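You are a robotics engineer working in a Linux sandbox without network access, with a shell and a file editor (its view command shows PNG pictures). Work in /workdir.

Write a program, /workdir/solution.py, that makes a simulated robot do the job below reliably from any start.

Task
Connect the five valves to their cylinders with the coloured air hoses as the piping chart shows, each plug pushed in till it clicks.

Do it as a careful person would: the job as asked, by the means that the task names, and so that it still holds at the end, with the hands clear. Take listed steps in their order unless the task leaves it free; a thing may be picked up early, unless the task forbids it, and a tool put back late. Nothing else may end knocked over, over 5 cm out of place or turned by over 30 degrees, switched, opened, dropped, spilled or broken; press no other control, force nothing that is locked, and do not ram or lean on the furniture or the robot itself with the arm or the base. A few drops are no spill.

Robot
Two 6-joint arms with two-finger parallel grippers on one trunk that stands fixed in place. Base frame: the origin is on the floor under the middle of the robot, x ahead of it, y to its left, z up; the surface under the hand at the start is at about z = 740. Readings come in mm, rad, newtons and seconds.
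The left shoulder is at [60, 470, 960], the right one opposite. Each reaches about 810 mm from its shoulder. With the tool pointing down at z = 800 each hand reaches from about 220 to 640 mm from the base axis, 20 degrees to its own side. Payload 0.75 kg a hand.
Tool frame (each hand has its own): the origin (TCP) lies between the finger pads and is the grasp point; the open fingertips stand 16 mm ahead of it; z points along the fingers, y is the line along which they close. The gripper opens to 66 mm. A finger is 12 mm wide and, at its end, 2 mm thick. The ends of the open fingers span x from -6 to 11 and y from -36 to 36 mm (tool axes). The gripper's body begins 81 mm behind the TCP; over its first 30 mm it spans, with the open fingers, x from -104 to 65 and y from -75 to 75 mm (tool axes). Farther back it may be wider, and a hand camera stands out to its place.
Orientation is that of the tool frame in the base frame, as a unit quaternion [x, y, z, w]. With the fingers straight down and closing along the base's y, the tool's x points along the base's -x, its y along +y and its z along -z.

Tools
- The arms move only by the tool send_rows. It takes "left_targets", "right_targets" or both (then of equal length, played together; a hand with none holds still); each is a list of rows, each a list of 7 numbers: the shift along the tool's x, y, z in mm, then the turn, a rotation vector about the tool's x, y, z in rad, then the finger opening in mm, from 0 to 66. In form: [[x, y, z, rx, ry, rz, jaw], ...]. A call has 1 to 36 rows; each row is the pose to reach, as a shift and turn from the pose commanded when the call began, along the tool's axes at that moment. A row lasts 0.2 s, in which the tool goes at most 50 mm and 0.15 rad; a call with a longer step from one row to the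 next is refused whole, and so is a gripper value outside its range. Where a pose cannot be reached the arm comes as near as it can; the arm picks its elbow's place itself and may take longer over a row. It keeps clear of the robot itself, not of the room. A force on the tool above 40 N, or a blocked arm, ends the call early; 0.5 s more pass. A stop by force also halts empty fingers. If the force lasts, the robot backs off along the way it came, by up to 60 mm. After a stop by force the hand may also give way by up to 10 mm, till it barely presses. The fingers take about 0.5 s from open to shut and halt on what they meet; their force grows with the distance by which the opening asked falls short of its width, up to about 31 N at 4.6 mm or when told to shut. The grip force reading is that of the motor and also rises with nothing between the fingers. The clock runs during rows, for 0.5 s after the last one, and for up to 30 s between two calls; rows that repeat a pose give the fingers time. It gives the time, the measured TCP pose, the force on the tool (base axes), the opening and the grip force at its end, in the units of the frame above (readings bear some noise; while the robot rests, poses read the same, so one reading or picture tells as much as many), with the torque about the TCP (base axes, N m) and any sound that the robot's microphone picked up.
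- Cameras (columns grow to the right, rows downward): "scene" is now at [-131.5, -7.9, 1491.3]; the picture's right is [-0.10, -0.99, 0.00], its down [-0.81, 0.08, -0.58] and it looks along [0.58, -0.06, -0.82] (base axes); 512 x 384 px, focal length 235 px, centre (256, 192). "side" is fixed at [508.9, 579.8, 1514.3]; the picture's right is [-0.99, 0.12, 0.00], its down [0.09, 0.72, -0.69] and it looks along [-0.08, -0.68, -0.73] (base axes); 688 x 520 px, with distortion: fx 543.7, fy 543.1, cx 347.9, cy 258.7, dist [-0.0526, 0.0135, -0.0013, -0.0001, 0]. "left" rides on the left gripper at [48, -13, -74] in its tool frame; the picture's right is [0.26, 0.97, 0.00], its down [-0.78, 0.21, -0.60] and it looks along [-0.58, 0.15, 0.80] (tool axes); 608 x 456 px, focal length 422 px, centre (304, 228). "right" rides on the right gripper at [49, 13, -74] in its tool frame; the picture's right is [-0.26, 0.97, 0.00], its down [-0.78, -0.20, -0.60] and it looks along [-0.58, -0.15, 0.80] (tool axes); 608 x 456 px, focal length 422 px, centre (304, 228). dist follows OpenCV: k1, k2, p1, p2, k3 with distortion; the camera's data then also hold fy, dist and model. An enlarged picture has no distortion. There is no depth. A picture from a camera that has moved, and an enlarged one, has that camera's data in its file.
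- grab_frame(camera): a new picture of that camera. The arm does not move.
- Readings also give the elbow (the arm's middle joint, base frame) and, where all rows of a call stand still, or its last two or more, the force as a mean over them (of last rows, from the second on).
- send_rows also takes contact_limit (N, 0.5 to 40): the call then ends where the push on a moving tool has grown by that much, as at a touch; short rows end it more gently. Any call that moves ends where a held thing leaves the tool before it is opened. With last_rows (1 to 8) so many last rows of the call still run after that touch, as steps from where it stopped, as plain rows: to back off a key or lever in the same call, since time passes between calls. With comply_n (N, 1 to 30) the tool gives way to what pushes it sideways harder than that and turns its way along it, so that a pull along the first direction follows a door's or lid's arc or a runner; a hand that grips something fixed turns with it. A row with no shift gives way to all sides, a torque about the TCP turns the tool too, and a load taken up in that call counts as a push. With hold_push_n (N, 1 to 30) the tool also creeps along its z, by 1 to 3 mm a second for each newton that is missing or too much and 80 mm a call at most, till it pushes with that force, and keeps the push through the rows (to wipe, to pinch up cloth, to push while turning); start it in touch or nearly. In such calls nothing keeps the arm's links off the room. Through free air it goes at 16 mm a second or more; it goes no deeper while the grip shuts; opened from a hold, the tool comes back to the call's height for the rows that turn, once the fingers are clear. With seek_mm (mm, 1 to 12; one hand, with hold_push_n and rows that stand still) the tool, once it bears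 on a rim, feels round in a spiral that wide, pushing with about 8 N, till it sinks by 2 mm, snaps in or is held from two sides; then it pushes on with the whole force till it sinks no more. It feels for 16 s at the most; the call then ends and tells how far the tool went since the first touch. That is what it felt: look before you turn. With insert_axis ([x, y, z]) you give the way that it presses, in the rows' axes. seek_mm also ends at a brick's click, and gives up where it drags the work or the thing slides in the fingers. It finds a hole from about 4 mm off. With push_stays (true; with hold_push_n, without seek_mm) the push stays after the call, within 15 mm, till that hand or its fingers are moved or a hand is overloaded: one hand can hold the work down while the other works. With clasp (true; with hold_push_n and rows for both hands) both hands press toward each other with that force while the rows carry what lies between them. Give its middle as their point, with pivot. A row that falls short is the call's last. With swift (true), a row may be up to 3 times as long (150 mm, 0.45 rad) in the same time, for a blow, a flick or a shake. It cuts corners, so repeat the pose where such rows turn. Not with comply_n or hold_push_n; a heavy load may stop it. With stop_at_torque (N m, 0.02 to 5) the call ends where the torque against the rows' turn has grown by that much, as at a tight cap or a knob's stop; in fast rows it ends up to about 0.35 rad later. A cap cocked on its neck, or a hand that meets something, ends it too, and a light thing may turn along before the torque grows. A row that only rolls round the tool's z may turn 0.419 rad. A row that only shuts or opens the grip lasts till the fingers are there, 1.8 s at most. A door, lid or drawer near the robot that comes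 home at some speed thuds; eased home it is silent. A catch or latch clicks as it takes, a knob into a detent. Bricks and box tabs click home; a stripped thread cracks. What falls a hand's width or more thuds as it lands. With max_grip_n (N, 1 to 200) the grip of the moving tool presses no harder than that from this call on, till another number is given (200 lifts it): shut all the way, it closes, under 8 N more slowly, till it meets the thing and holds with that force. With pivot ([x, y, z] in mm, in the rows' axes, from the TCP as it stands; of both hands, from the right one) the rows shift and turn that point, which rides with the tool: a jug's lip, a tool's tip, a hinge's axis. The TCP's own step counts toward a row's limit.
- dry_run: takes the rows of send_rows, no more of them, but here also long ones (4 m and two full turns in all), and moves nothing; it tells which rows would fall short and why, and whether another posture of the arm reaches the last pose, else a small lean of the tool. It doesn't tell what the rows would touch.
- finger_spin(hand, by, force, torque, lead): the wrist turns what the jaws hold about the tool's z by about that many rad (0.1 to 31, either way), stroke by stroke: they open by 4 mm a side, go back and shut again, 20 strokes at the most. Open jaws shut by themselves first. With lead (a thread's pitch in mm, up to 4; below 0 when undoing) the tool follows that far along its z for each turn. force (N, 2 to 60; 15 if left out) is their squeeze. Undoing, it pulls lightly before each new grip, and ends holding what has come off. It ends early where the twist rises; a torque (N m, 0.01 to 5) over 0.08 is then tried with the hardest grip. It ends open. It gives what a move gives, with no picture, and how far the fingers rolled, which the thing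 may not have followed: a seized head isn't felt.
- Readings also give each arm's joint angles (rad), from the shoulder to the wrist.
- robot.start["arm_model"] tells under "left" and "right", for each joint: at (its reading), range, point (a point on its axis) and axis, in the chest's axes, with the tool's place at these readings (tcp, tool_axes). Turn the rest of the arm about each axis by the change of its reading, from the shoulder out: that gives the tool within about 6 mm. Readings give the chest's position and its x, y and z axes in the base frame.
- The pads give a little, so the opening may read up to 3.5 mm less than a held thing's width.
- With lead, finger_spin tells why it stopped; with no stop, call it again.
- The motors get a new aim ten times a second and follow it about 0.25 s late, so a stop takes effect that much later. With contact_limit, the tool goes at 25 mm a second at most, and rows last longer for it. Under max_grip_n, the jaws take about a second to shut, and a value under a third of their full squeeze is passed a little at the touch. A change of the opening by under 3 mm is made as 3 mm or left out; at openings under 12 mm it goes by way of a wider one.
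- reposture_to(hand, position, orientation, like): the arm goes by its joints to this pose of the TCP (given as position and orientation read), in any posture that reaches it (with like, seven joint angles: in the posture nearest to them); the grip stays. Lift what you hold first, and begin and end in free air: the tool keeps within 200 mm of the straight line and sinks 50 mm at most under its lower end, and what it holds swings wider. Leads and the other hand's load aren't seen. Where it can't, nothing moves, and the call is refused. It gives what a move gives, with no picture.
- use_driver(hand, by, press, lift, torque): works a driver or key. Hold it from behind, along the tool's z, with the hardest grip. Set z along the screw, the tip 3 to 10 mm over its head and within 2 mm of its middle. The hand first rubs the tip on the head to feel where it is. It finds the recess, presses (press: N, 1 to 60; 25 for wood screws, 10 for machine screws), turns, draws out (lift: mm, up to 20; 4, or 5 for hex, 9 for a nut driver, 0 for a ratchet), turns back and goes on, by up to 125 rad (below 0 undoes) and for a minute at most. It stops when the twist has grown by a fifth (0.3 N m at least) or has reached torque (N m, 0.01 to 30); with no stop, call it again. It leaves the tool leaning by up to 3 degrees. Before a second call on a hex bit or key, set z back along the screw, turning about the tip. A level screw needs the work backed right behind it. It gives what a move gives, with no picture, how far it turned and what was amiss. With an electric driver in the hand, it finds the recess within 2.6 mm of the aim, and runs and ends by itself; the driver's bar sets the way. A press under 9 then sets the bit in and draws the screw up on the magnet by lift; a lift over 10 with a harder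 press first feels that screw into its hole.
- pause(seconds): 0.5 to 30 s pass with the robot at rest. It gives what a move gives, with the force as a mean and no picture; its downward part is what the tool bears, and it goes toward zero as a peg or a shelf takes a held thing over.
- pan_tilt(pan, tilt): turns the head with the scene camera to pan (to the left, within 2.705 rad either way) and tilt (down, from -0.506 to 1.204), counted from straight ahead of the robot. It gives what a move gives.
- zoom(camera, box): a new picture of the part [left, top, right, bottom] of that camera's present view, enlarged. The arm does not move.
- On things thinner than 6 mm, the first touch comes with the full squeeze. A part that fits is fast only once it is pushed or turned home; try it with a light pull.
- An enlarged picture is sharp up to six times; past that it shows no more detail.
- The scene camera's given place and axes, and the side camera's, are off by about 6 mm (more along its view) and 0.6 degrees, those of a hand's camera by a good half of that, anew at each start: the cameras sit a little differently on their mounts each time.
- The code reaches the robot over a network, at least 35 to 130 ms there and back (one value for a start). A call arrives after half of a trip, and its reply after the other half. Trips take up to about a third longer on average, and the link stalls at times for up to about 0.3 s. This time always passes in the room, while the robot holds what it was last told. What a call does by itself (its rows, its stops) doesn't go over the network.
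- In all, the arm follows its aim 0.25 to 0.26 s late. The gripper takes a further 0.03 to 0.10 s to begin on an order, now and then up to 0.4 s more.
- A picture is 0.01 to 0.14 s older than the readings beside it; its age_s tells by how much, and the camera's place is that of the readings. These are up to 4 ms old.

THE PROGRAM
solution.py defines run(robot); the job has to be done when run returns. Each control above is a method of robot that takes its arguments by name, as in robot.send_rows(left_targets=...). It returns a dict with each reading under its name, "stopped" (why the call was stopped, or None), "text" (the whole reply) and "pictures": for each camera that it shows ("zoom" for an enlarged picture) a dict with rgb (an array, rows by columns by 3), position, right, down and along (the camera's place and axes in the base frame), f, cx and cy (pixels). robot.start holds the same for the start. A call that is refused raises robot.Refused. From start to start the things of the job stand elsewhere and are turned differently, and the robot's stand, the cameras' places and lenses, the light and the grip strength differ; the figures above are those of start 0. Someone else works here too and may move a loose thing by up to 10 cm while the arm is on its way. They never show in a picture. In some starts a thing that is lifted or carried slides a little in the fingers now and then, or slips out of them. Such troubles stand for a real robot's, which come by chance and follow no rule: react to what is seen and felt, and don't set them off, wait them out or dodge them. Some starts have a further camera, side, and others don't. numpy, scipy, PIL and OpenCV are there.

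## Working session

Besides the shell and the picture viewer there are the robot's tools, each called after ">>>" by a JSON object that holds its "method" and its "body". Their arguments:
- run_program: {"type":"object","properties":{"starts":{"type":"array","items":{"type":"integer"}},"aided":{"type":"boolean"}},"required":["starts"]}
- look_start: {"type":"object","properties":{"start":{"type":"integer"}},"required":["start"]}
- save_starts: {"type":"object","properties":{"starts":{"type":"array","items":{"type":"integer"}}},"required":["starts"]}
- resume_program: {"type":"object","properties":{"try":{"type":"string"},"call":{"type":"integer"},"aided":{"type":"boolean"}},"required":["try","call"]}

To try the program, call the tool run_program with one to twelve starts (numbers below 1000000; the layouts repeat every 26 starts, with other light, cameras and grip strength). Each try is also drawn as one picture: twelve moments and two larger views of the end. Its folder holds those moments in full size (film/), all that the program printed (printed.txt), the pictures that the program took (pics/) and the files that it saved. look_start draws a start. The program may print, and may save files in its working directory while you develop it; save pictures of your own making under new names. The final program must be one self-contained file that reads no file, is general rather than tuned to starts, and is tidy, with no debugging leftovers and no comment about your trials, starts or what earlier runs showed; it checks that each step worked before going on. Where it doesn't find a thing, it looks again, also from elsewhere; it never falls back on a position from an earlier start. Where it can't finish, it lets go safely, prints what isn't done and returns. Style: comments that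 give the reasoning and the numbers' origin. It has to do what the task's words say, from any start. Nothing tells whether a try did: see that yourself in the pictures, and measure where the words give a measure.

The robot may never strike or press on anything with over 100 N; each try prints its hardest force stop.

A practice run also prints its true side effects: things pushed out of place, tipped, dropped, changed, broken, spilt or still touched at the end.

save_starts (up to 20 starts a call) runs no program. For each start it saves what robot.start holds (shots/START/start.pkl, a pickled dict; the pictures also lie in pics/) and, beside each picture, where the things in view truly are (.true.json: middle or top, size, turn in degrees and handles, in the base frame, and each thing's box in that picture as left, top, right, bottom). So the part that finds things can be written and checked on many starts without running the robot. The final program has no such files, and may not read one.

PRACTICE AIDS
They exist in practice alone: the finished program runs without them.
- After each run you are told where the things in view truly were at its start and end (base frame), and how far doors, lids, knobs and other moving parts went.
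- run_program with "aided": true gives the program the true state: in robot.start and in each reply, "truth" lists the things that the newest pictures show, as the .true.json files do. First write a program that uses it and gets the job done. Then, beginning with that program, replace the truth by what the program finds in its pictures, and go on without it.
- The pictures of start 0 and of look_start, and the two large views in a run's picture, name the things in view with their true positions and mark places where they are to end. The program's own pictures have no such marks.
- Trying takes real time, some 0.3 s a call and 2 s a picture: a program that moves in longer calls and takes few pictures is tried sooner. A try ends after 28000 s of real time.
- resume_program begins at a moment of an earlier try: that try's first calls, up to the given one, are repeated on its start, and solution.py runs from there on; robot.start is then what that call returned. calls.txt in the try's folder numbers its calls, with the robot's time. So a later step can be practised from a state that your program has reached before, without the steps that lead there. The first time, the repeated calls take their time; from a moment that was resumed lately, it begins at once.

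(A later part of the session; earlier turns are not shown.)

```bash
cd /workdir && sed -n 420,1000p solution.py
```

```text
# A finger's corners in the tool's axes, y counted outward from its pad: the tip's three corners,
# then the far ends of the edge that leads, of the back edge and of the ridge that faces the camera.
FINGER = np.array([[8.56, -.1, 15.03], [8.11, 1.4, 15.9], [-.32, -.3, 14.1],
                   [-16.62, 4.05, -25.93], [16.68, 18.02, -24.11], [20, 5.4, -39]])


def finger_corners(gap, side):
    return (FINGER + gap / 2 * Y) * [1, side, 1]


def finger_edges(gap):
    """The outline that both fingers show to the hand's camera."""
    edges = Edges()
    for side in (-1, 1):
        heel, back, toe, leading, trailing, _ = finger_corners(gap, side)
        edges.line(heel, toe, Z, BRIGHT, .2, .25, pitch=1)
        edges.line(toe, leading, -X, BRIGHT, .2, .25, pitch=2)
        edges.line(back, trailing, X + side / 2 * Y, BRIGHT, .2, .25, pitch=2)
    return edges.table()


def finger_hull(gap, side):
    """The finger with its edges drawn on to beyond the picture's border."""
    corners = finger_corners(gap, side)
    tips, ends = corners[[2, 1, 0]], corners[3:]
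    return np.vstack([corners, ends + (ends - tips) * [[.9], [.9], [.3]], [[-30, side * 70, -45]]])


# A plug's frame has x toward the tip and its origin in the middle of its 45 mm. From the hose on it has
# a cone, the coloured sleeve by which it is gripped, a steel hexagon and the nipple.
REAR, SHOULDER, GRIP, HEX_REAR, HEX_FRONT, TIP = -22.5, -18.4, -8., 2.2, 9.2, 22.5
REAR_RADIUS, SLEEVE, HEX_RADIUS, NIPPLE = 5., 7.35, 8.5, 3.
LYING = BENCH + 8  # height of a lying plug's axis
HOSE_LENGTH, HOSE_RADIUS = 453., 3.  # the length is that between the plugs' middles
# Colour weights that rise from bench, steel or finger to the sleeve.
COLOURS = {'red': (1, -.6, -.4), 'blue': (-.5, -.5, 1), 'yellow': (.6, .4, -1), 'green': (-1.2, 1.5, -.3),
           'black': (0, -.7, -.3)}
PLUG_HULL = np.vstack([HEX_RADIUS * CIRCLE + x * X for x in (REAR, HEX_FRONT)])


def seat(port):
    """The frame of a plug that is home: its hexagon meets the port."""
    return frame(p=(-HEX_FRONT, PORT_Y[port], 0))


def plug_edges(eye, colour):
    """Outline of the sleeve, the hexagon and, where it shows, the nipple, as seen from a point."""
    edges, tint, around = Edges(), COLOURS[colour], np.cross(X, CIRCLE)
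    aside = np.hypot(eye[1], eye[2]) + 1e-6
    toward = eye * (0, 1, 1) / aside

    def flanks(first, narrow, last, wide, *rest):
        graze = (wide + (wide - narrow) * (eye[0] - last) / (last - first)) / aside
        for k in (-1, 1) if abs(graze) < .9 else ():
            out = graze * toward + k * np.sqrt(1 - graze ** 2) * np.cross(X, toward)
            edges.line(first * X + narrow * out, last * X + wide * out, -out, *rest, pitch=1.3)

    flanks(SHOULDER + 1, SLEEVE, HEX_REAR - 2, SLEEVE, tint, .1, .08)
    flanks(REAR, REAR_RADIUS, SHOULDER, SLEEVE, tint, .15, .08)
    # The cone's wide rim is the outline where the cone faces the eye, else its narrow one.
    wall = CIRCLE @ eye - SLEEVE
    cone = wall - (SLEEVE - REAR_RADIUS) / (SHOULDER - REAR) * (eye[0] - SHOULDER)
    rim = (wall < 0) & (cone > 0)
    edges.add(SHOULDER * X + SLEEVE * CIRCLE[rim], around[rim], -CIRCLE[rim], tint, .1, .08)
    rim = (cone * (REAR - eye[0]) < 0) & (abs(CIRCLE @ toward) < .7)
    edges.add(REAR * X + REAR_RADIUS * CIRCLE[rim], around[rim], X, tint, .3, .08)
    rim = CIRCLE @ toward > .3 if eye[0] < REAR - aside else []
    edges.add(REAR * X + REAR_RADIUS * CIRCLE[rim], around[rim], X, ANY, .15, .06)
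    corners = HEX_RADIUS * CIRCLE[::4]
    faces = CIRCLE[2::4] @ eye - SLEEVE > .1 * np.linalg.norm(eye)
    for i in range(6):
        a, b = corners[i], corners[(i + 1) % 6]
        if faces[i]:
            edges.line(a + HEX_REAR * X, b + HEX_REAR * X, -X, tint, .15, .08, pitch=1.3)
            edges.line(a + HEX_FRONT * X, b + HEX_FRONT * X, -X, ANY, .1, .06, pitch=1.3)
        if faces[i] or faces[i - 1]:
            edges.line(a + HEX_REAR * X, a + HEX_FRONT * X, np.cross(X, a) - a, ANY, .1, .06, pitch=1.6)
    bare = HEX_FRONT + 1 + max(0, (HEX_FRONT - eye[0]) / aside) * 9
    if bare < TIP - 3:
        flanks(bare, NIPPLE, TIP - 1, NIPPLE, ANY, .2, .1)
    return edges.table()


def likeness(rgb, bench, gloss=0):
    """How much each pixel looks like each hose, 0 to 1, by colour ratios that the bench's green calibrates.

    A highlight on black is as bright as the bench; it counts as dark if it is narrower than `gloss` pixels.
    """
    r, g, b = np.moveaxis(np.log((rgb + 10) / (np.float32(bench) + 10)), -1, 0)
    u, v = g - r, g - b
    if gloss:
        g = cv2.morphologyEx(g, cv2.MORPH_OPEN, cv2.getStructuringElement(cv2.MORPH_ELLIPSE, (int(gloss) | 1,) * 2))
    # In (u, v) the bench is at 0, 0; grey -0.26, -0.14; red -1.2, -0.1; blue 0, -0.7;
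    # yellow -0.4, 1; green 0.55, 0.3. Black is a grey half as bright as the bench.
    above = lambda value, low, high: np.clip((value - low) / (high - low), 0, 1)
    return {'red': above(u, -.5, -.8) * above(v, .45, .25),
            'blue': above(v, -.28, -.42) * above(u, -.3, -.15),
            'yellow': above(v, .4, .6) * above(abs(u + .4), .35, .22),
            'green': above(u, .15, .3) * above(v, -.05, .05),
            'black': above(g, -.25, -.45) * above(u, -.06, -.14) * above(u, -.5, -.4) * above(abs(v + .12), .22, .15)}


def find_plugs(view, T, like, places, yaws):
    """Lying plugs of one colour as (score, frame), best first, tried with the sleeve at each place and heading.

    The colour counts for a plug on the sleeve and the hose's stub, and against it beside and ahead;
    a clear plug scores 1.4, the same plug taken back to front about 1.
    """
    uv = view.pixels(apply(T, places))
    places = places[(view.margin(uv) > 6) & (sample(like, uv) > .5)][:4000] if len(places) else places
    if not len(places):
        return []
    axis = np.c_[np.cos(yaws), np.sin(yaws), 0 * yaws]
    ray = places - inverse(T)[:3, 3]
    side = np.cross(axis, (ray / np.linalg.norm(ray, axis=1, keepdims=True))[:, None])
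    sine = np.linalg.norm(side, axis=-1, keepdims=True)
    # Seen aslant, the sleeve's round ends cover this much more of its axis.
    side, overhang = side / sine, SLEEVE * np.sqrt(1 - np.minimum(sine, 1) ** 2) / sine

    def mean(alongs, acrosses):
        total = 0
        for along, across in itertools.product(alongs, acrosses):
            uv = view.pixels(apply(T, places[:, None] + along * axis + across * side))
            total = total + np.where(sample(view.hidden, uv) > 0, .5, sample(like, uv))
        return total / len(alongs) / len(acrosses)

    score = (mean((-8, -3, 3, 8), (-5, 0, 5)) - .6 * mean((-8, 0, 8), (-10, 10))
             - .5 * mean((13 + overhang, 17 + overhang), (-4, 0, 4)) - .4 * mean((-17 - overhang,), (-7, 7))
             + .4 * mean((-17 - overhang, -23 - overhang), (0,)))
    plugs = []
    while score.max() > .5 and len(plugs) < 4:
        i, k = np.unravel_index(score.argmax(), score.shape)
        near = np.linalg.norm(places - places[i], axis=1) < 22
        rows, columns = np.nonzero((score > score[i, k] - .04) & near[:, None] & (axis @ axis[k] > .8))
        way = unit(axis[columns].mean(0))
        plugs.append((score[i, k], frame(spin(Z, bearing(way)), places[rows].mean(0) - GRIP * way)))
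        score[near] = 0
    return plugs


def fit_plug(view, colour, T, prior, search=True):
    """Fits a plug near T (plug to camera), after a search through all that the prior allows."""
    pose = lambda x: T @ nudge([*x[:3], 0, *x[4:]]) @ frame(spin(X, x[3]))
    fit = lambda x, reaches: Fit([view], lambda eye: plug_edges(eye, colour), pose, prior, reaches, x)
    if not search:
        return fit(None, [4, 3, 2, 2])
    doubt, firmness = np.sqrt(np.diag(prior)), np.linalg.inv(prior)
    ray, per_pixel = T[:3, :3].T @ unit(T[:3, 3]), T[2, 3] / view.f
    matcher = Matcher(view, int(3 * doubt[:3].max() / per_pixel * .7))
    moves = matcher.shifts @ T[:2, :3] * per_pixel

    def tries(deviation, step):
        """Steps of a size that shifts the outline by 3 pixels when it is 100 mm from the camera."""
        step *= T[2, 3] / 100
        return np.arange(-round(2 * deviation / step), round(2 * deviation / step) + 1) * step

    starts = []
    for roll in np.arange(-30, 30, 10) * DEG:
        edges, found = plug_edges(inverse(pose([0, 0, 0, roll, 0, 0]))[:3, 3], colour), []
        for depth, pitch, yaw in itertools.product(tries(np.sqrt(ray @ prior[:3, :3] @ ray), 4),
                                                   tries(doubt[4], 3 * DEG), tries(doubt[5], 4 * DEG)):
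            x = np.r_[depth * ray, roll, pitch, yaw]
            places = x[:3] + moves
            odd = ((places @ firmness[:3, :3]) * places).sum(-1) + x[3:] @ firmness[3:, 3:] @ x[3:]
            scores = matcher.scores(edges, pose(x)) - .004 * odd
            found.append((scores.max(), *places.reshape(-1, 3)[scores.argmax()], *x[3:]))
        starts.append(max(found))
    fits = [(score, fit(x, [3, 2, 2])) for score, *x in sorted(starts)[-3:]]
    return max(fits, key=lambda f: f[0] + f[1].share / 2)[1]


def hose_edges(eye, colour):
    """Outline of a short piece of hose along X, as seen from a point."""
    edges, toward = Edges(), unit(eye * (0, 1, 1))
    for k in (-1, 1):
        out = HOSE_RADIUS / (eye @ toward) * toward + k * np.cross(X, toward)
        edges.line(HOSE_RADIUS * out - 14 * X, HOSE_RADIUS * out + 14 * X, -out, COLOURS[colour], .15, .08, pitch=1)
    return edges.table()


def find_hose(view, colour, T):
    """The frame on the axis of a bare hose that passes near the frame T (to camera), or None.

    The camera looks along the hose, so its heading and its place across are sought first.
    How wide it shows there tells its height to some 4 mm, for it may arch far above the bench.
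    """
    ground = view.pixels(apply(T, np.mgrid[-42:43:3, -45:46:3, -3:-2].reshape(3, -1).T))
    ground = ground[(view.margin(ground) > 1) & (sample(view.hidden, ground) == 0)]
    if len(ground) < 50:
        return None
    like = likeness(view.rgb, np.median(sample(view.rgb, ground), 0))[colour]
    like = np.where(view.hidden > 0, np.float32(.4), like)
    stretch = np.mgrid[-18:19:3, -2:3:2, 0:1].reshape(3, -1).T
    tries = [frame(spin(Z, yaw), across * Y) for yaw in np.arange(-30, 31, 3) * DEG for across in range(-24, 25)]
    scores = np.array([sample(like, view.pixels(apply(T @ F, stretch))).mean() - abs(F[1, 3]) / 400 for F in tries])
    if scores.max() < .55:
        return None
    F = np.mean([F for F, score in zip(tries, scores) if score > scores.max() - .04], 0)
    T = T @ frame(spin(Z, heading(F)), F[:3, 3])
    _, aside, above = inverse(T)[:3, 3]
    pose = lambda x: T @ nudge([0, x[0] + x[1] * aside / above, x[1], 0, 0, x[2]])
    fit = max((Fit([view], lambda eye: hose_edges(eye, colour), pose, np.diag([2, 15, 5 * DEG]) ** 2, [5, 4, 3, 2, 2],
                   (0, height, 0)) for height in (0, 15, 30)), key=lambda fit: fit.share)
    return fit.pose if fit.share > .4 else T


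def box(xs, ys, zs):
    return np.array([xs, ys, zs], float).T


# What the rack fills, as boxes of lowest and highest corner.
RACK_BOXES = np.array([box((4, 80), (-335, 275), (-40, -31)), box((4, 80), (-108, 108), (-31, 60))]
                      + [box(xs, (y - half, y + half), (-31, top - 25 * (name == 'LIFT')))
                         for port, (name, y) in enumerate(zip(PORTS, PORT_Y)) if port not in VALVES
                         for xs, half, top in (((4, 52), 23, 135), ((18, 38), 10, 165))])


# ---------------------------------------------------------------- the head camera

def top_view(views, to_camera, xs, ys, z):
    """The pictures laid on a level plane, rows along X and columns along Y, and which one shows each place."""
    grid = np.stack(np.meshgrid(xs, ys, [z], indexing='ij'), -1)[:, :, 0]
    points = apply(to_camera, grid)
    pixels = [view.pixels(points) for view in views]
    margins = np.array([view.margin(uv) for view, uv in zip(views, pixels)])
    source = np.where(margins.max(0) > 1, margins.argmax(0), -1)
    image = np.zeros(grid.shape, np.float32)
    for i, (view, uv) in enumerate(zip(views, pixels)):
        image[source == i] = sample(view.rgb, uv)[source == i]
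    return image, source


def locate_rack(views, bench_z):
    """The rack's pose in the base frame and the head camera's in the rack's, or None."""
    camera, height = views[0].pose, bench_z - BENCH
    xs, ys = np.arange(330., 760), np.arange(-650., 600)
    image, _ = top_view(views, inverse(camera), xs, ys, height)
    r, g, b = cv2.split(np.log(image + 10))
    brass = np.clip(np.minimum(r, g) - b - .2, 0, .4)
    # A ring is brass with none above, below or beside it, which a yellow hose cannot mimic.
    spot = cv2.blur(brass, (15, 15))
    around = [np.roll(spot, k, axis) for axis in (0, 1) for k in (-20, 20)]
    spot = np.clip(spot - np.max(around, 0), 0, .12)
    guesses = []
    for yaw in np.arange(-20, 20.1, 1) * DEG:
        votes = sum(np.roll(spot, np.round([y * np.sin(yaw), -y * np.cos(yaw)]).astype(int), (0, 1)) for y in PORT_Y)
        i, j = np.unravel_index(votes.argmax(), votes.shape)
        guesses.append((votes.max(), yaw, xs[i], ys[j]))
    _, yaw, x, y = max(guesses)
    rough = frame(spin(Z, yaw), (x, y, height))
    # The rack stands level on the bench; the camera is off by some 6 mm and 0.6 degrees.
    place = lambda e: rough @ nudge([e[6], e[7], 0, 0, 0, e[8]])
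    prior = np.diag(np.array([6, 6, 10, .6 * DEG, .6 * DEG, .6 * DEG, 30, 30, 5 * DEG]) ** 2)
    fit = Fit(views, rack_edges, lambda e: nudge(e[:6]) @ inverse(camera) @ place(e), prior, [6, 4, 3, 2, 2])
    return (place(fit.x), inverse(fit.pose)) if fit.share > .6 else None


def zoom_tiles(robot, whole, corners):
    """Enlarged pictures, side by side and overlapping, that cover some points of the base frame."""
    uv = whole.pixels(apply(inverse(whole.pose), corners))
    low, high = np.maximum(uv.min(0), 0), np.minimum(uv.max(0), whole.size)
    height = high[1] - low[1]
    width = min(height * 4 / 3, high[0] - low[0])
    count = int(np.ceil((high[0] - low[0] - 20) / (width - 20)))
    boxes = [[left, low[1], left + width, high[1]] for left in np.linspace(low[0], high[0] - width, count)]
    return [zoom(robot, 'scene', b) for b in boxes]


def grab(robot, camera):
    return View(robot.grab_frame(camera=camera)['pictures'][camera])


def zoom(robot, camera, edges):
    return View(robot.zoom(camera=camera, box=[int(round(e)) for e in edges])['pictures']['zoom'])


def sheets(view, column):
    """Boxes round the upper part of the sheets of warm white paper in a picture, those near a column first."""
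    r, g, b = cv2.split(np.log(view.rgb + 10))
    bright = np.minimum(g, b) > np.percentile(g, 95) - .45
    warmth = r - b - np.percentile((r - b)[bright], 25)
    found = []
    for rank, mask in enumerate([bright & (warmth > level) for level in (.07, .11, .04)]
                                + [g > np.percentile(g, 95) - .15]):
< truncated lines 286-314 >
...1 < b - a < 13 and cut[a:b].max() > .55]
        if len(strokes) == len(PORTS):
            colours = tuple(list(INKS)[(inks @ stroke).argmax()] for stroke in strokes)
            if len({colours[port] for port in VALVES}) == 5 and all(colours.count(c) == 2 for c in INKS):
                votes[colours] += 1
    colours, count = max(votes.items(), key=lambda vote: vote[1], default=(None, 0))
    return colours if count >= max(3, .7 * votes.total()) else None


def best_view(views, points):
    """The picture that has some points (camera frame) farthest from its border."""
    return max(views, key=lambda view: view.margin(view.pixels(points)).min())


def plug_depth(views, colour, home):
    """How much deeper (mm) a plug seems to sit than at its home (plug to camera).

    Each fit finds the plug within about 3 mm of where it begins, and 9 mm out a plug is free of its port.
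    """
    view, prior = best_view(views, home[None, :3, 3]), spread([2.5, .4, .3], [40, .5, .5])
    fits = [fit_plug(view, colour, home @ frame(p=-out * X), prior) for out in (0, 3, 6, 9)]
    return (inverse(home) @ max(fits, key=lambda fit: fit.share).pose)[0, 3]


def distances(points, others):
    """Each point's distance from the nearest of some others."""
    return cdist(points, others).min(1, initial=1000)


GLOSS = 10.  # a highlight on a sleeve is narrower than this (mm)


class Survey:
    """What lies on the bench now, from the head camera's pictures; `camera` is its pose in the rack's frame."""

    XS, YS = np.arange(-400., 60, 2), np.arange(-600., 560, 2)

    def __init__(self, views, camera):
        self.views, self.T = views, inverse(camera)
        self.image, source = top_view(views, self.T, self.XS, self.YS, LYING)
        self.grid = np.stack(np.meshgrid(self.XS, self.YS, [LYING], indexing='ij'), -1)[:, :, 0]
        self.bench = np.median(self.image[(source >= 0) & (abs(self.grid[..., 0] + 120) < 100)
                                          & (abs(self.grid[..., 1]) < 350)], 0)
        self.map_bench(source >= 0)
        self.lines = {colour: self.trace(colour) for colour in COLOURS}
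        self.plugs = {colour: self.find(colour) for colour in COLOURS}
        self.over = {colour: self.covers(colour) for colour in COLOURS}
        self.seated = set()  # the ports that hold a plug, which the job knows best

    def map_bench(self, seen):
        """Tells open bench, with whatever thin things lie on it, from bulky things and the void round it."""
        r, g, b = cv2.split(np.log((self.image + 10) / (self.bench + 10)))
        green = seen & (abs(g - r) < .14) & (abs(g - b) < .14)
        likes = likeness(self.image, self.bench, GLOSS / 2)
        # Hoses and plugs are under 25 mm thick, and side by side they are still not one colour.
        disc = cv2.getStructuringElement(cv2.MORPH_ELLIPSE, (13, 13))
        thick = lambda mask: cv2.morphologyEx(np.uint8(mask), cv2.MORPH_OPEN, disc) > 0
        self.hoses = {c: (like > .5) & ~thick(like > .5) for c, like in likes.items()}
        bulky = thick(~green & ~np.any(list(self.hoses.values()), 0))
        self.open = ~bulky & (self.grid[..., 0] < 0)
        for c in COLOURS:
            self.hoses[c] &= (cv2.erode(np.uint8(~bulky), np.ones((3, 3))) > 0) & (self.grid[..., 0] < -2)
        rack = (self.grid[..., 0] > -14) & (self.grid[..., 1] > -400) & (self.grid[..., 1] < 340)
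        void = np.minimum.accumulate(bulky)  # all that is before the bench's front edge
        # Each place's distance from things that stand on the bench, and from these or the bench's edges.
        self.things, self.foreign = (cv2.distanceTransform(np.uint8(~bulky | rack | spared), cv2.DIST_L2, 3) * 2
                                     for spared in (void, False))
        self.right_end = self.YS[(green & self.open).sum(0) > 10].min()

    def value(self, image, points):
        """A map's values at points of the rack's frame."""
        uv = np.stack([points[..., 1] - self.YS[0], points[..., 0] - self.XS[0]], -1) / 2 + .5
        return sample(np.float32(image), uv)

    def room(self, *points):
        """How near the nearest of some places on the bench is to its edges or to a foreign thing."""
        return self.value(self.foreign, np.array(points)).min()

    def trace(self, colour):
        """The middle line of what shows of a hose, as points 5 mm apart; it may pass under other hoses."""
        grown = lambda colours: cv2.dilate(np.uint8(sum(self.hoses[c] for c in colours)), np.ones((5, 5))) > 0
        own = self.hoses[colour] & (self.foreign > 12)
        if colour == 'black':  # the shaded side of any hose looks black, and so does the shadow by a bulky thing
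            own &= ~grown(set(COLOURS) - {colour}) & (self.things > 26)
        _, labels, stats, _ = cv2.connectedComponentsWithStats(np.uint8(own))
        ways = grown(COLOURS)
        points, areas = self.grid[ways], (stats[labels, cv2.CC_STAT_AREA] * own)[ways]
        if not (areas > 40).any():
            return np.zeros((0, 3))
        # The start is the largest piece of the hose; a lone shadow by a foreign thing is not taken for it.
        tree, own, groups = KDTree(points), areas > 8, cv2.connectedComponents(np.uint8(ways))[1][ways]
        sure = own & (self.foreign[ways] > 30)
        end = (areas * (1 + 100 * sure * (groups == np.bincount(groups, sure).argmax()))).argmax()
        graph = tree.sparse_distance_matrix(tree, 3, output_type='coo_matrix').multiply(np.where(own, 1, 12)).tocsr()
        # The place farthest along the hose from any of its points is an end, and from there the other end.
        for _ in range(2):
            cost, before = dijkstra(graph, indices=end, return_predecessors=True)
            gains = np.linalg.norm(points - points[np.maximum(before, 0)], axis=1) * np.where(own, 1, -.4)
            gone = np.zeros(len(points))
            for i in np.argsort(cost)[1:np.isfinite(cost).sum()]:
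                gone[i] = gone[before[i]] + gains[i]
            end = gone.argmax()
        path = [end]
        while before[path[-1]] >= 0:
            path.append(before[path[-1]])
        around = tree.query_ball_point(points[path], 3 * HOSE_RADIUS)
        line = np.array([np.average(points[near], 0, own[near] + .01) for near in around])
        along = np.r_[0, np.linalg.norm(np.diff(line, axis=0), axis=1).cumsum()]
        return np.array([np.interp(np.arange(0, along[-1] + 1, 5), along, values) for values in line.T]).T

    def gaps(self, colour):
        """The places where a hose's colour is missing from its line, for each other hose that passes there."""
        line, others = self.lines[colour], [c for c in COLOURS if c != colour]
        line = np.linspace(line[:-1], line[1:], 3, endpoint=False).reshape(-1, 3)
        line = line[self.value(self.hoses[colour], line) < .3] if len(line) else line
        ranks = [distances(line, self.lines[c]) + 7 * (c == 'black') for c in others]  # black is traced least surely
        return {c: line[(distances(line, self.lines[c]) < 2 * HOSE_RADIUS) & (np.argmin(ranks, 0) == i)]
                for i, c in enumerate(others)}

    def covers(self, colour):
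        """The hoses that lie on top of this one and so break its line.

        Black cannot be told from a shadow; it counts as under those that cross or touch it unbroken.
        """
        if colour != 'black':
            return {c for c, gaps in self.gaps(colour).items() if len(gaps)}
        return {c for c, line in self.lines.items() if c != colour and (
            (distances(line, self.lines[colour]) < 6) & (distances(line, self.gaps(c)[colour]) > 25)).any()}

    def find(self, colour):
        """The loose plugs of a colour, best first; one that shows less clearly counts only at an end of its hose."""
        core = (cv2.blur(np.float32(self.hoses[colour]), (5, 5)) > .7) & (self.things > 12) & (self.grid[..., 0] < -18)
        plugs = []
        # With its highlight filled in, a black sleeve may merge with its hexagon; so it is tried both ways.
        for view, gloss in itertools.product(self.views, {0, GLOSS * (colour == 'black')}):
            like = likeness(view.rgb, self.bench, gloss * view.f / self.T[2, 3])[colour]
            for score, plug in find_plugs(view, self.T, like, self.grid[core], np.arange(0, 360, 6) * DEG):
                margin = view.margin(view.pixels(apply(self.T @ plug, [[-40, 0, 0], [25, 0, 0]]))).min()
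                plugs.append((score + min(margin, 0) / 50, plug))
        kept, line = [], self.lines[colour]
        for score, plug in sorted(plugs, key=lambda found: -found[0]):
            sleeve = apply(plug, GRIP * X)
            ends = [end for end in (line, line[::-1]) if len(line) > 12 and np.linalg.norm(end[0] - sleeve) < 28]
            if ends and (ends[0][0] - ends[0][10]) @ plug[:3, 0] < 0:  # a plug points away from its hose
                plug = plug @ frame(spin(Z, np.pi), 2 * GRIP * X)
            if score > (1 if ends else 1.25) and all(np.linalg.norm(sleeve - apply(k, GRIP * X)) > 22 for k in kept):
                kept.append(plug)
        return kept

    def shows_plug(self, port, colour):
        """Whether a port holds a sleeve of the colour. Black is told by the brass that it hides under the bore."""
        alongs, height = ((HEX_FRONT,), -6.5) if colour == 'black' else (range(-20, -3, 2), 0)
        points = apply(self.T @ seat(port), list(itertools.product(alongs, (-3, 0, 3), (height,))))
        view = best_view(self.views, points)
        rgb = sample(view.rgb, view.pixels(points))
        r, g, b = np.log(rgb.mean(0) + 10)
        return min(r, g) - b < .1 if colour == 'black' else likeness(rgb, self.bench)[colour].mean() > .25

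    def clearance(self, points):
        """The least distance of points from the foreign things on the bench and from the bench's right end.

        Such things are taken to be up to 70 mm high and to fill all that they cover in the picture.
        """
        low = points[points[:, 2] < BENCH + 70]
        eye = inverse(self.T)[:3, 3]
        shadows = eye + (low - eye) * ((LYING - eye[2]) / (low[:, 2:] - eye[2]))
        return min(self.value(self.things, shadows).min() if len(low) else 99, points[:, 1].min() - self.right_end)

    def under_plugs(self, points):
        """Whether points coming down from above would have met a seated plug, or its hose's stiff first 25 mm."""
        stubs = np.reshape([(x, PORT_Y[port]) for port in self.seated for x in range(-56, 0, 4)], (-1, 2))
        return (distances(stubs, points[points[:, 2] < 5, :2]) < SLEEVE).any()

    def near(self, points, colours):
        """How near these hoses come to a point, or to any of several."""
        return min((distances(np.atleast_2d(points), self.lines[c]).min(initial=1000) for c in colours), default=1000)

    def finger_room(self, plug, colours):
        """How near (mm) the middle lines of these hoses come to where the fingers grip a plug.

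        Another plug counts as two hoses side by side, and the fingers are narrow along the plug.
        """
        flanks = np.mgrid[-18:19:6, -5:6:10, 0:1].reshape(3, -1).T
        others = [self.lines[c] for c in colours] + [apply(p, flanks) for c in colours for p in self.plugs[c]]
        others = apply(inverse(plug), np.vstack(others + [1000 * Z])) - GRIP * X
        others[:, 0] = np.maximum(abs(others[:, 0]) - 5, 0) * 2
        return np.linalg.norm(others, axis=1).min()


# ---------------------------------------------------------------- one arm with its camera

# The joints' springs (N m per rad, shoulder to wrist), from how far they yield to a known push.
STIFFNESS = np.array([69., 240, 240, 23, 100, 9])
# How far the true arm may lie from the motors' reading: joint zeros (degrees), sag of the two weak
# wrist joints (rad per N m), the rack's place as the head camera gave it, and the tool's seat.
DOUBT = np.r_[np.array([1, .5, .4, 3.5, 2, 2.5]) * DEG, .02, .015,
              8, 6, 3, np.array([.1, .1, .4]) * DEG, 1, 1, 1.5, np.full(3, .35 * DEG)]


class Setback(Exception):
    """A step did not work out; the job goes on from a new look at the bench."""


# A fit to a picture that shows nothing of its model may fail in its sums; that is a setback like any other.
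TROUBLES = Setback, ValueError, IndexError, cv2.error


class Link:
    """The robot's controls. A refusal becomes a Setback, and a click counts whichever call reports it."""

    def __init__(self, robot):
        self.robot, self.start, self.clicks = robot, robot.start, 0

    def __getattr__(self, control):
        def call(**arguments):
            try:
                reply = getattr(self.robot, control)(**arguments)
            except self.robot.Refused as refusal:
                raise Setback(str(refusal))
            self.clicks += any(sound in str(reply.get('heard')) for sound in ('snap', 'click'))
            return reply
        return call


def tool_turn(yaw, lean, roll=0.):
    """The tool pointing down, leant forward, rolled about that forward line and turned to a heading."""
    return spin(Z, yaw) @ spin(X, roll) @ spin(Y, -lean) @ np.diag([-1., 1, -1])


def twist(q):
    """How far the wrist turns the tool about its own axis. With a straight wrist the forearm's roll counts in full."""
    return q[5] + np.cos(q[4]) * q[3]


def unwinds(*angles):
    """Whether the tool would have to turn the long way round between one set of angles and the next."""
    return abs(np.diff([twist(q) for q in angles])).max() > np.pi


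class Hand:
    """Moves one arm in the rack's frame, allowing for its slack, its sag and its false readings."""

    def __init__(self, robot, side):
        self.robot, self.side = robot, side
        self.sign = 1 if side == 'left' else -1
        self.arm = Arm(robot.start, side)
        self.read(robot.start)
        self.aim, self.jaw = self.q.copy(), 66.
        self.rack = np.eye(4)
        self.mount = None  # tool to camera
        self.held, self.clarity = None, 0  # a held plug's pose in the tool's frame, and how well it showed
        self.errors, self.sightings = np.zeros(len(DOUBT)), []
        self.forget()

    def read(self, reply):
        self.reply = reply
        self.q = np.array(reply[self.side + '_joint angles'], float)[Arm.JOINTS]
        # The angles come rounded to a milliradian, which is 0.7 mm; the tool's place is read finer.
        at = self.arm.pose(self.q)[:3, 3]
        self.q[:3] += np.linalg.solve(self.arm.jacobian(self.q, at)[:3, :3], reply[self.side + '_position'] - at)
        self.gap, self.force = reply[self.side + '_finger_gap'], reply[self.side + '_wrist_force']

    # ---- where the tool truly is

    def modelled(self, q, errors, load):
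        """The tool's pose in the rack's frame at some readings, if the arm has these errors (see DOUBT)."""
        true = q + errors[:6] + np.r_[0, 0, 0, errors[6:8], 0] * load
        return inverse(self.rack @ nudge(errors[8:14])) @ self.arm.pose(true) @ nudge(errors[14:])
```

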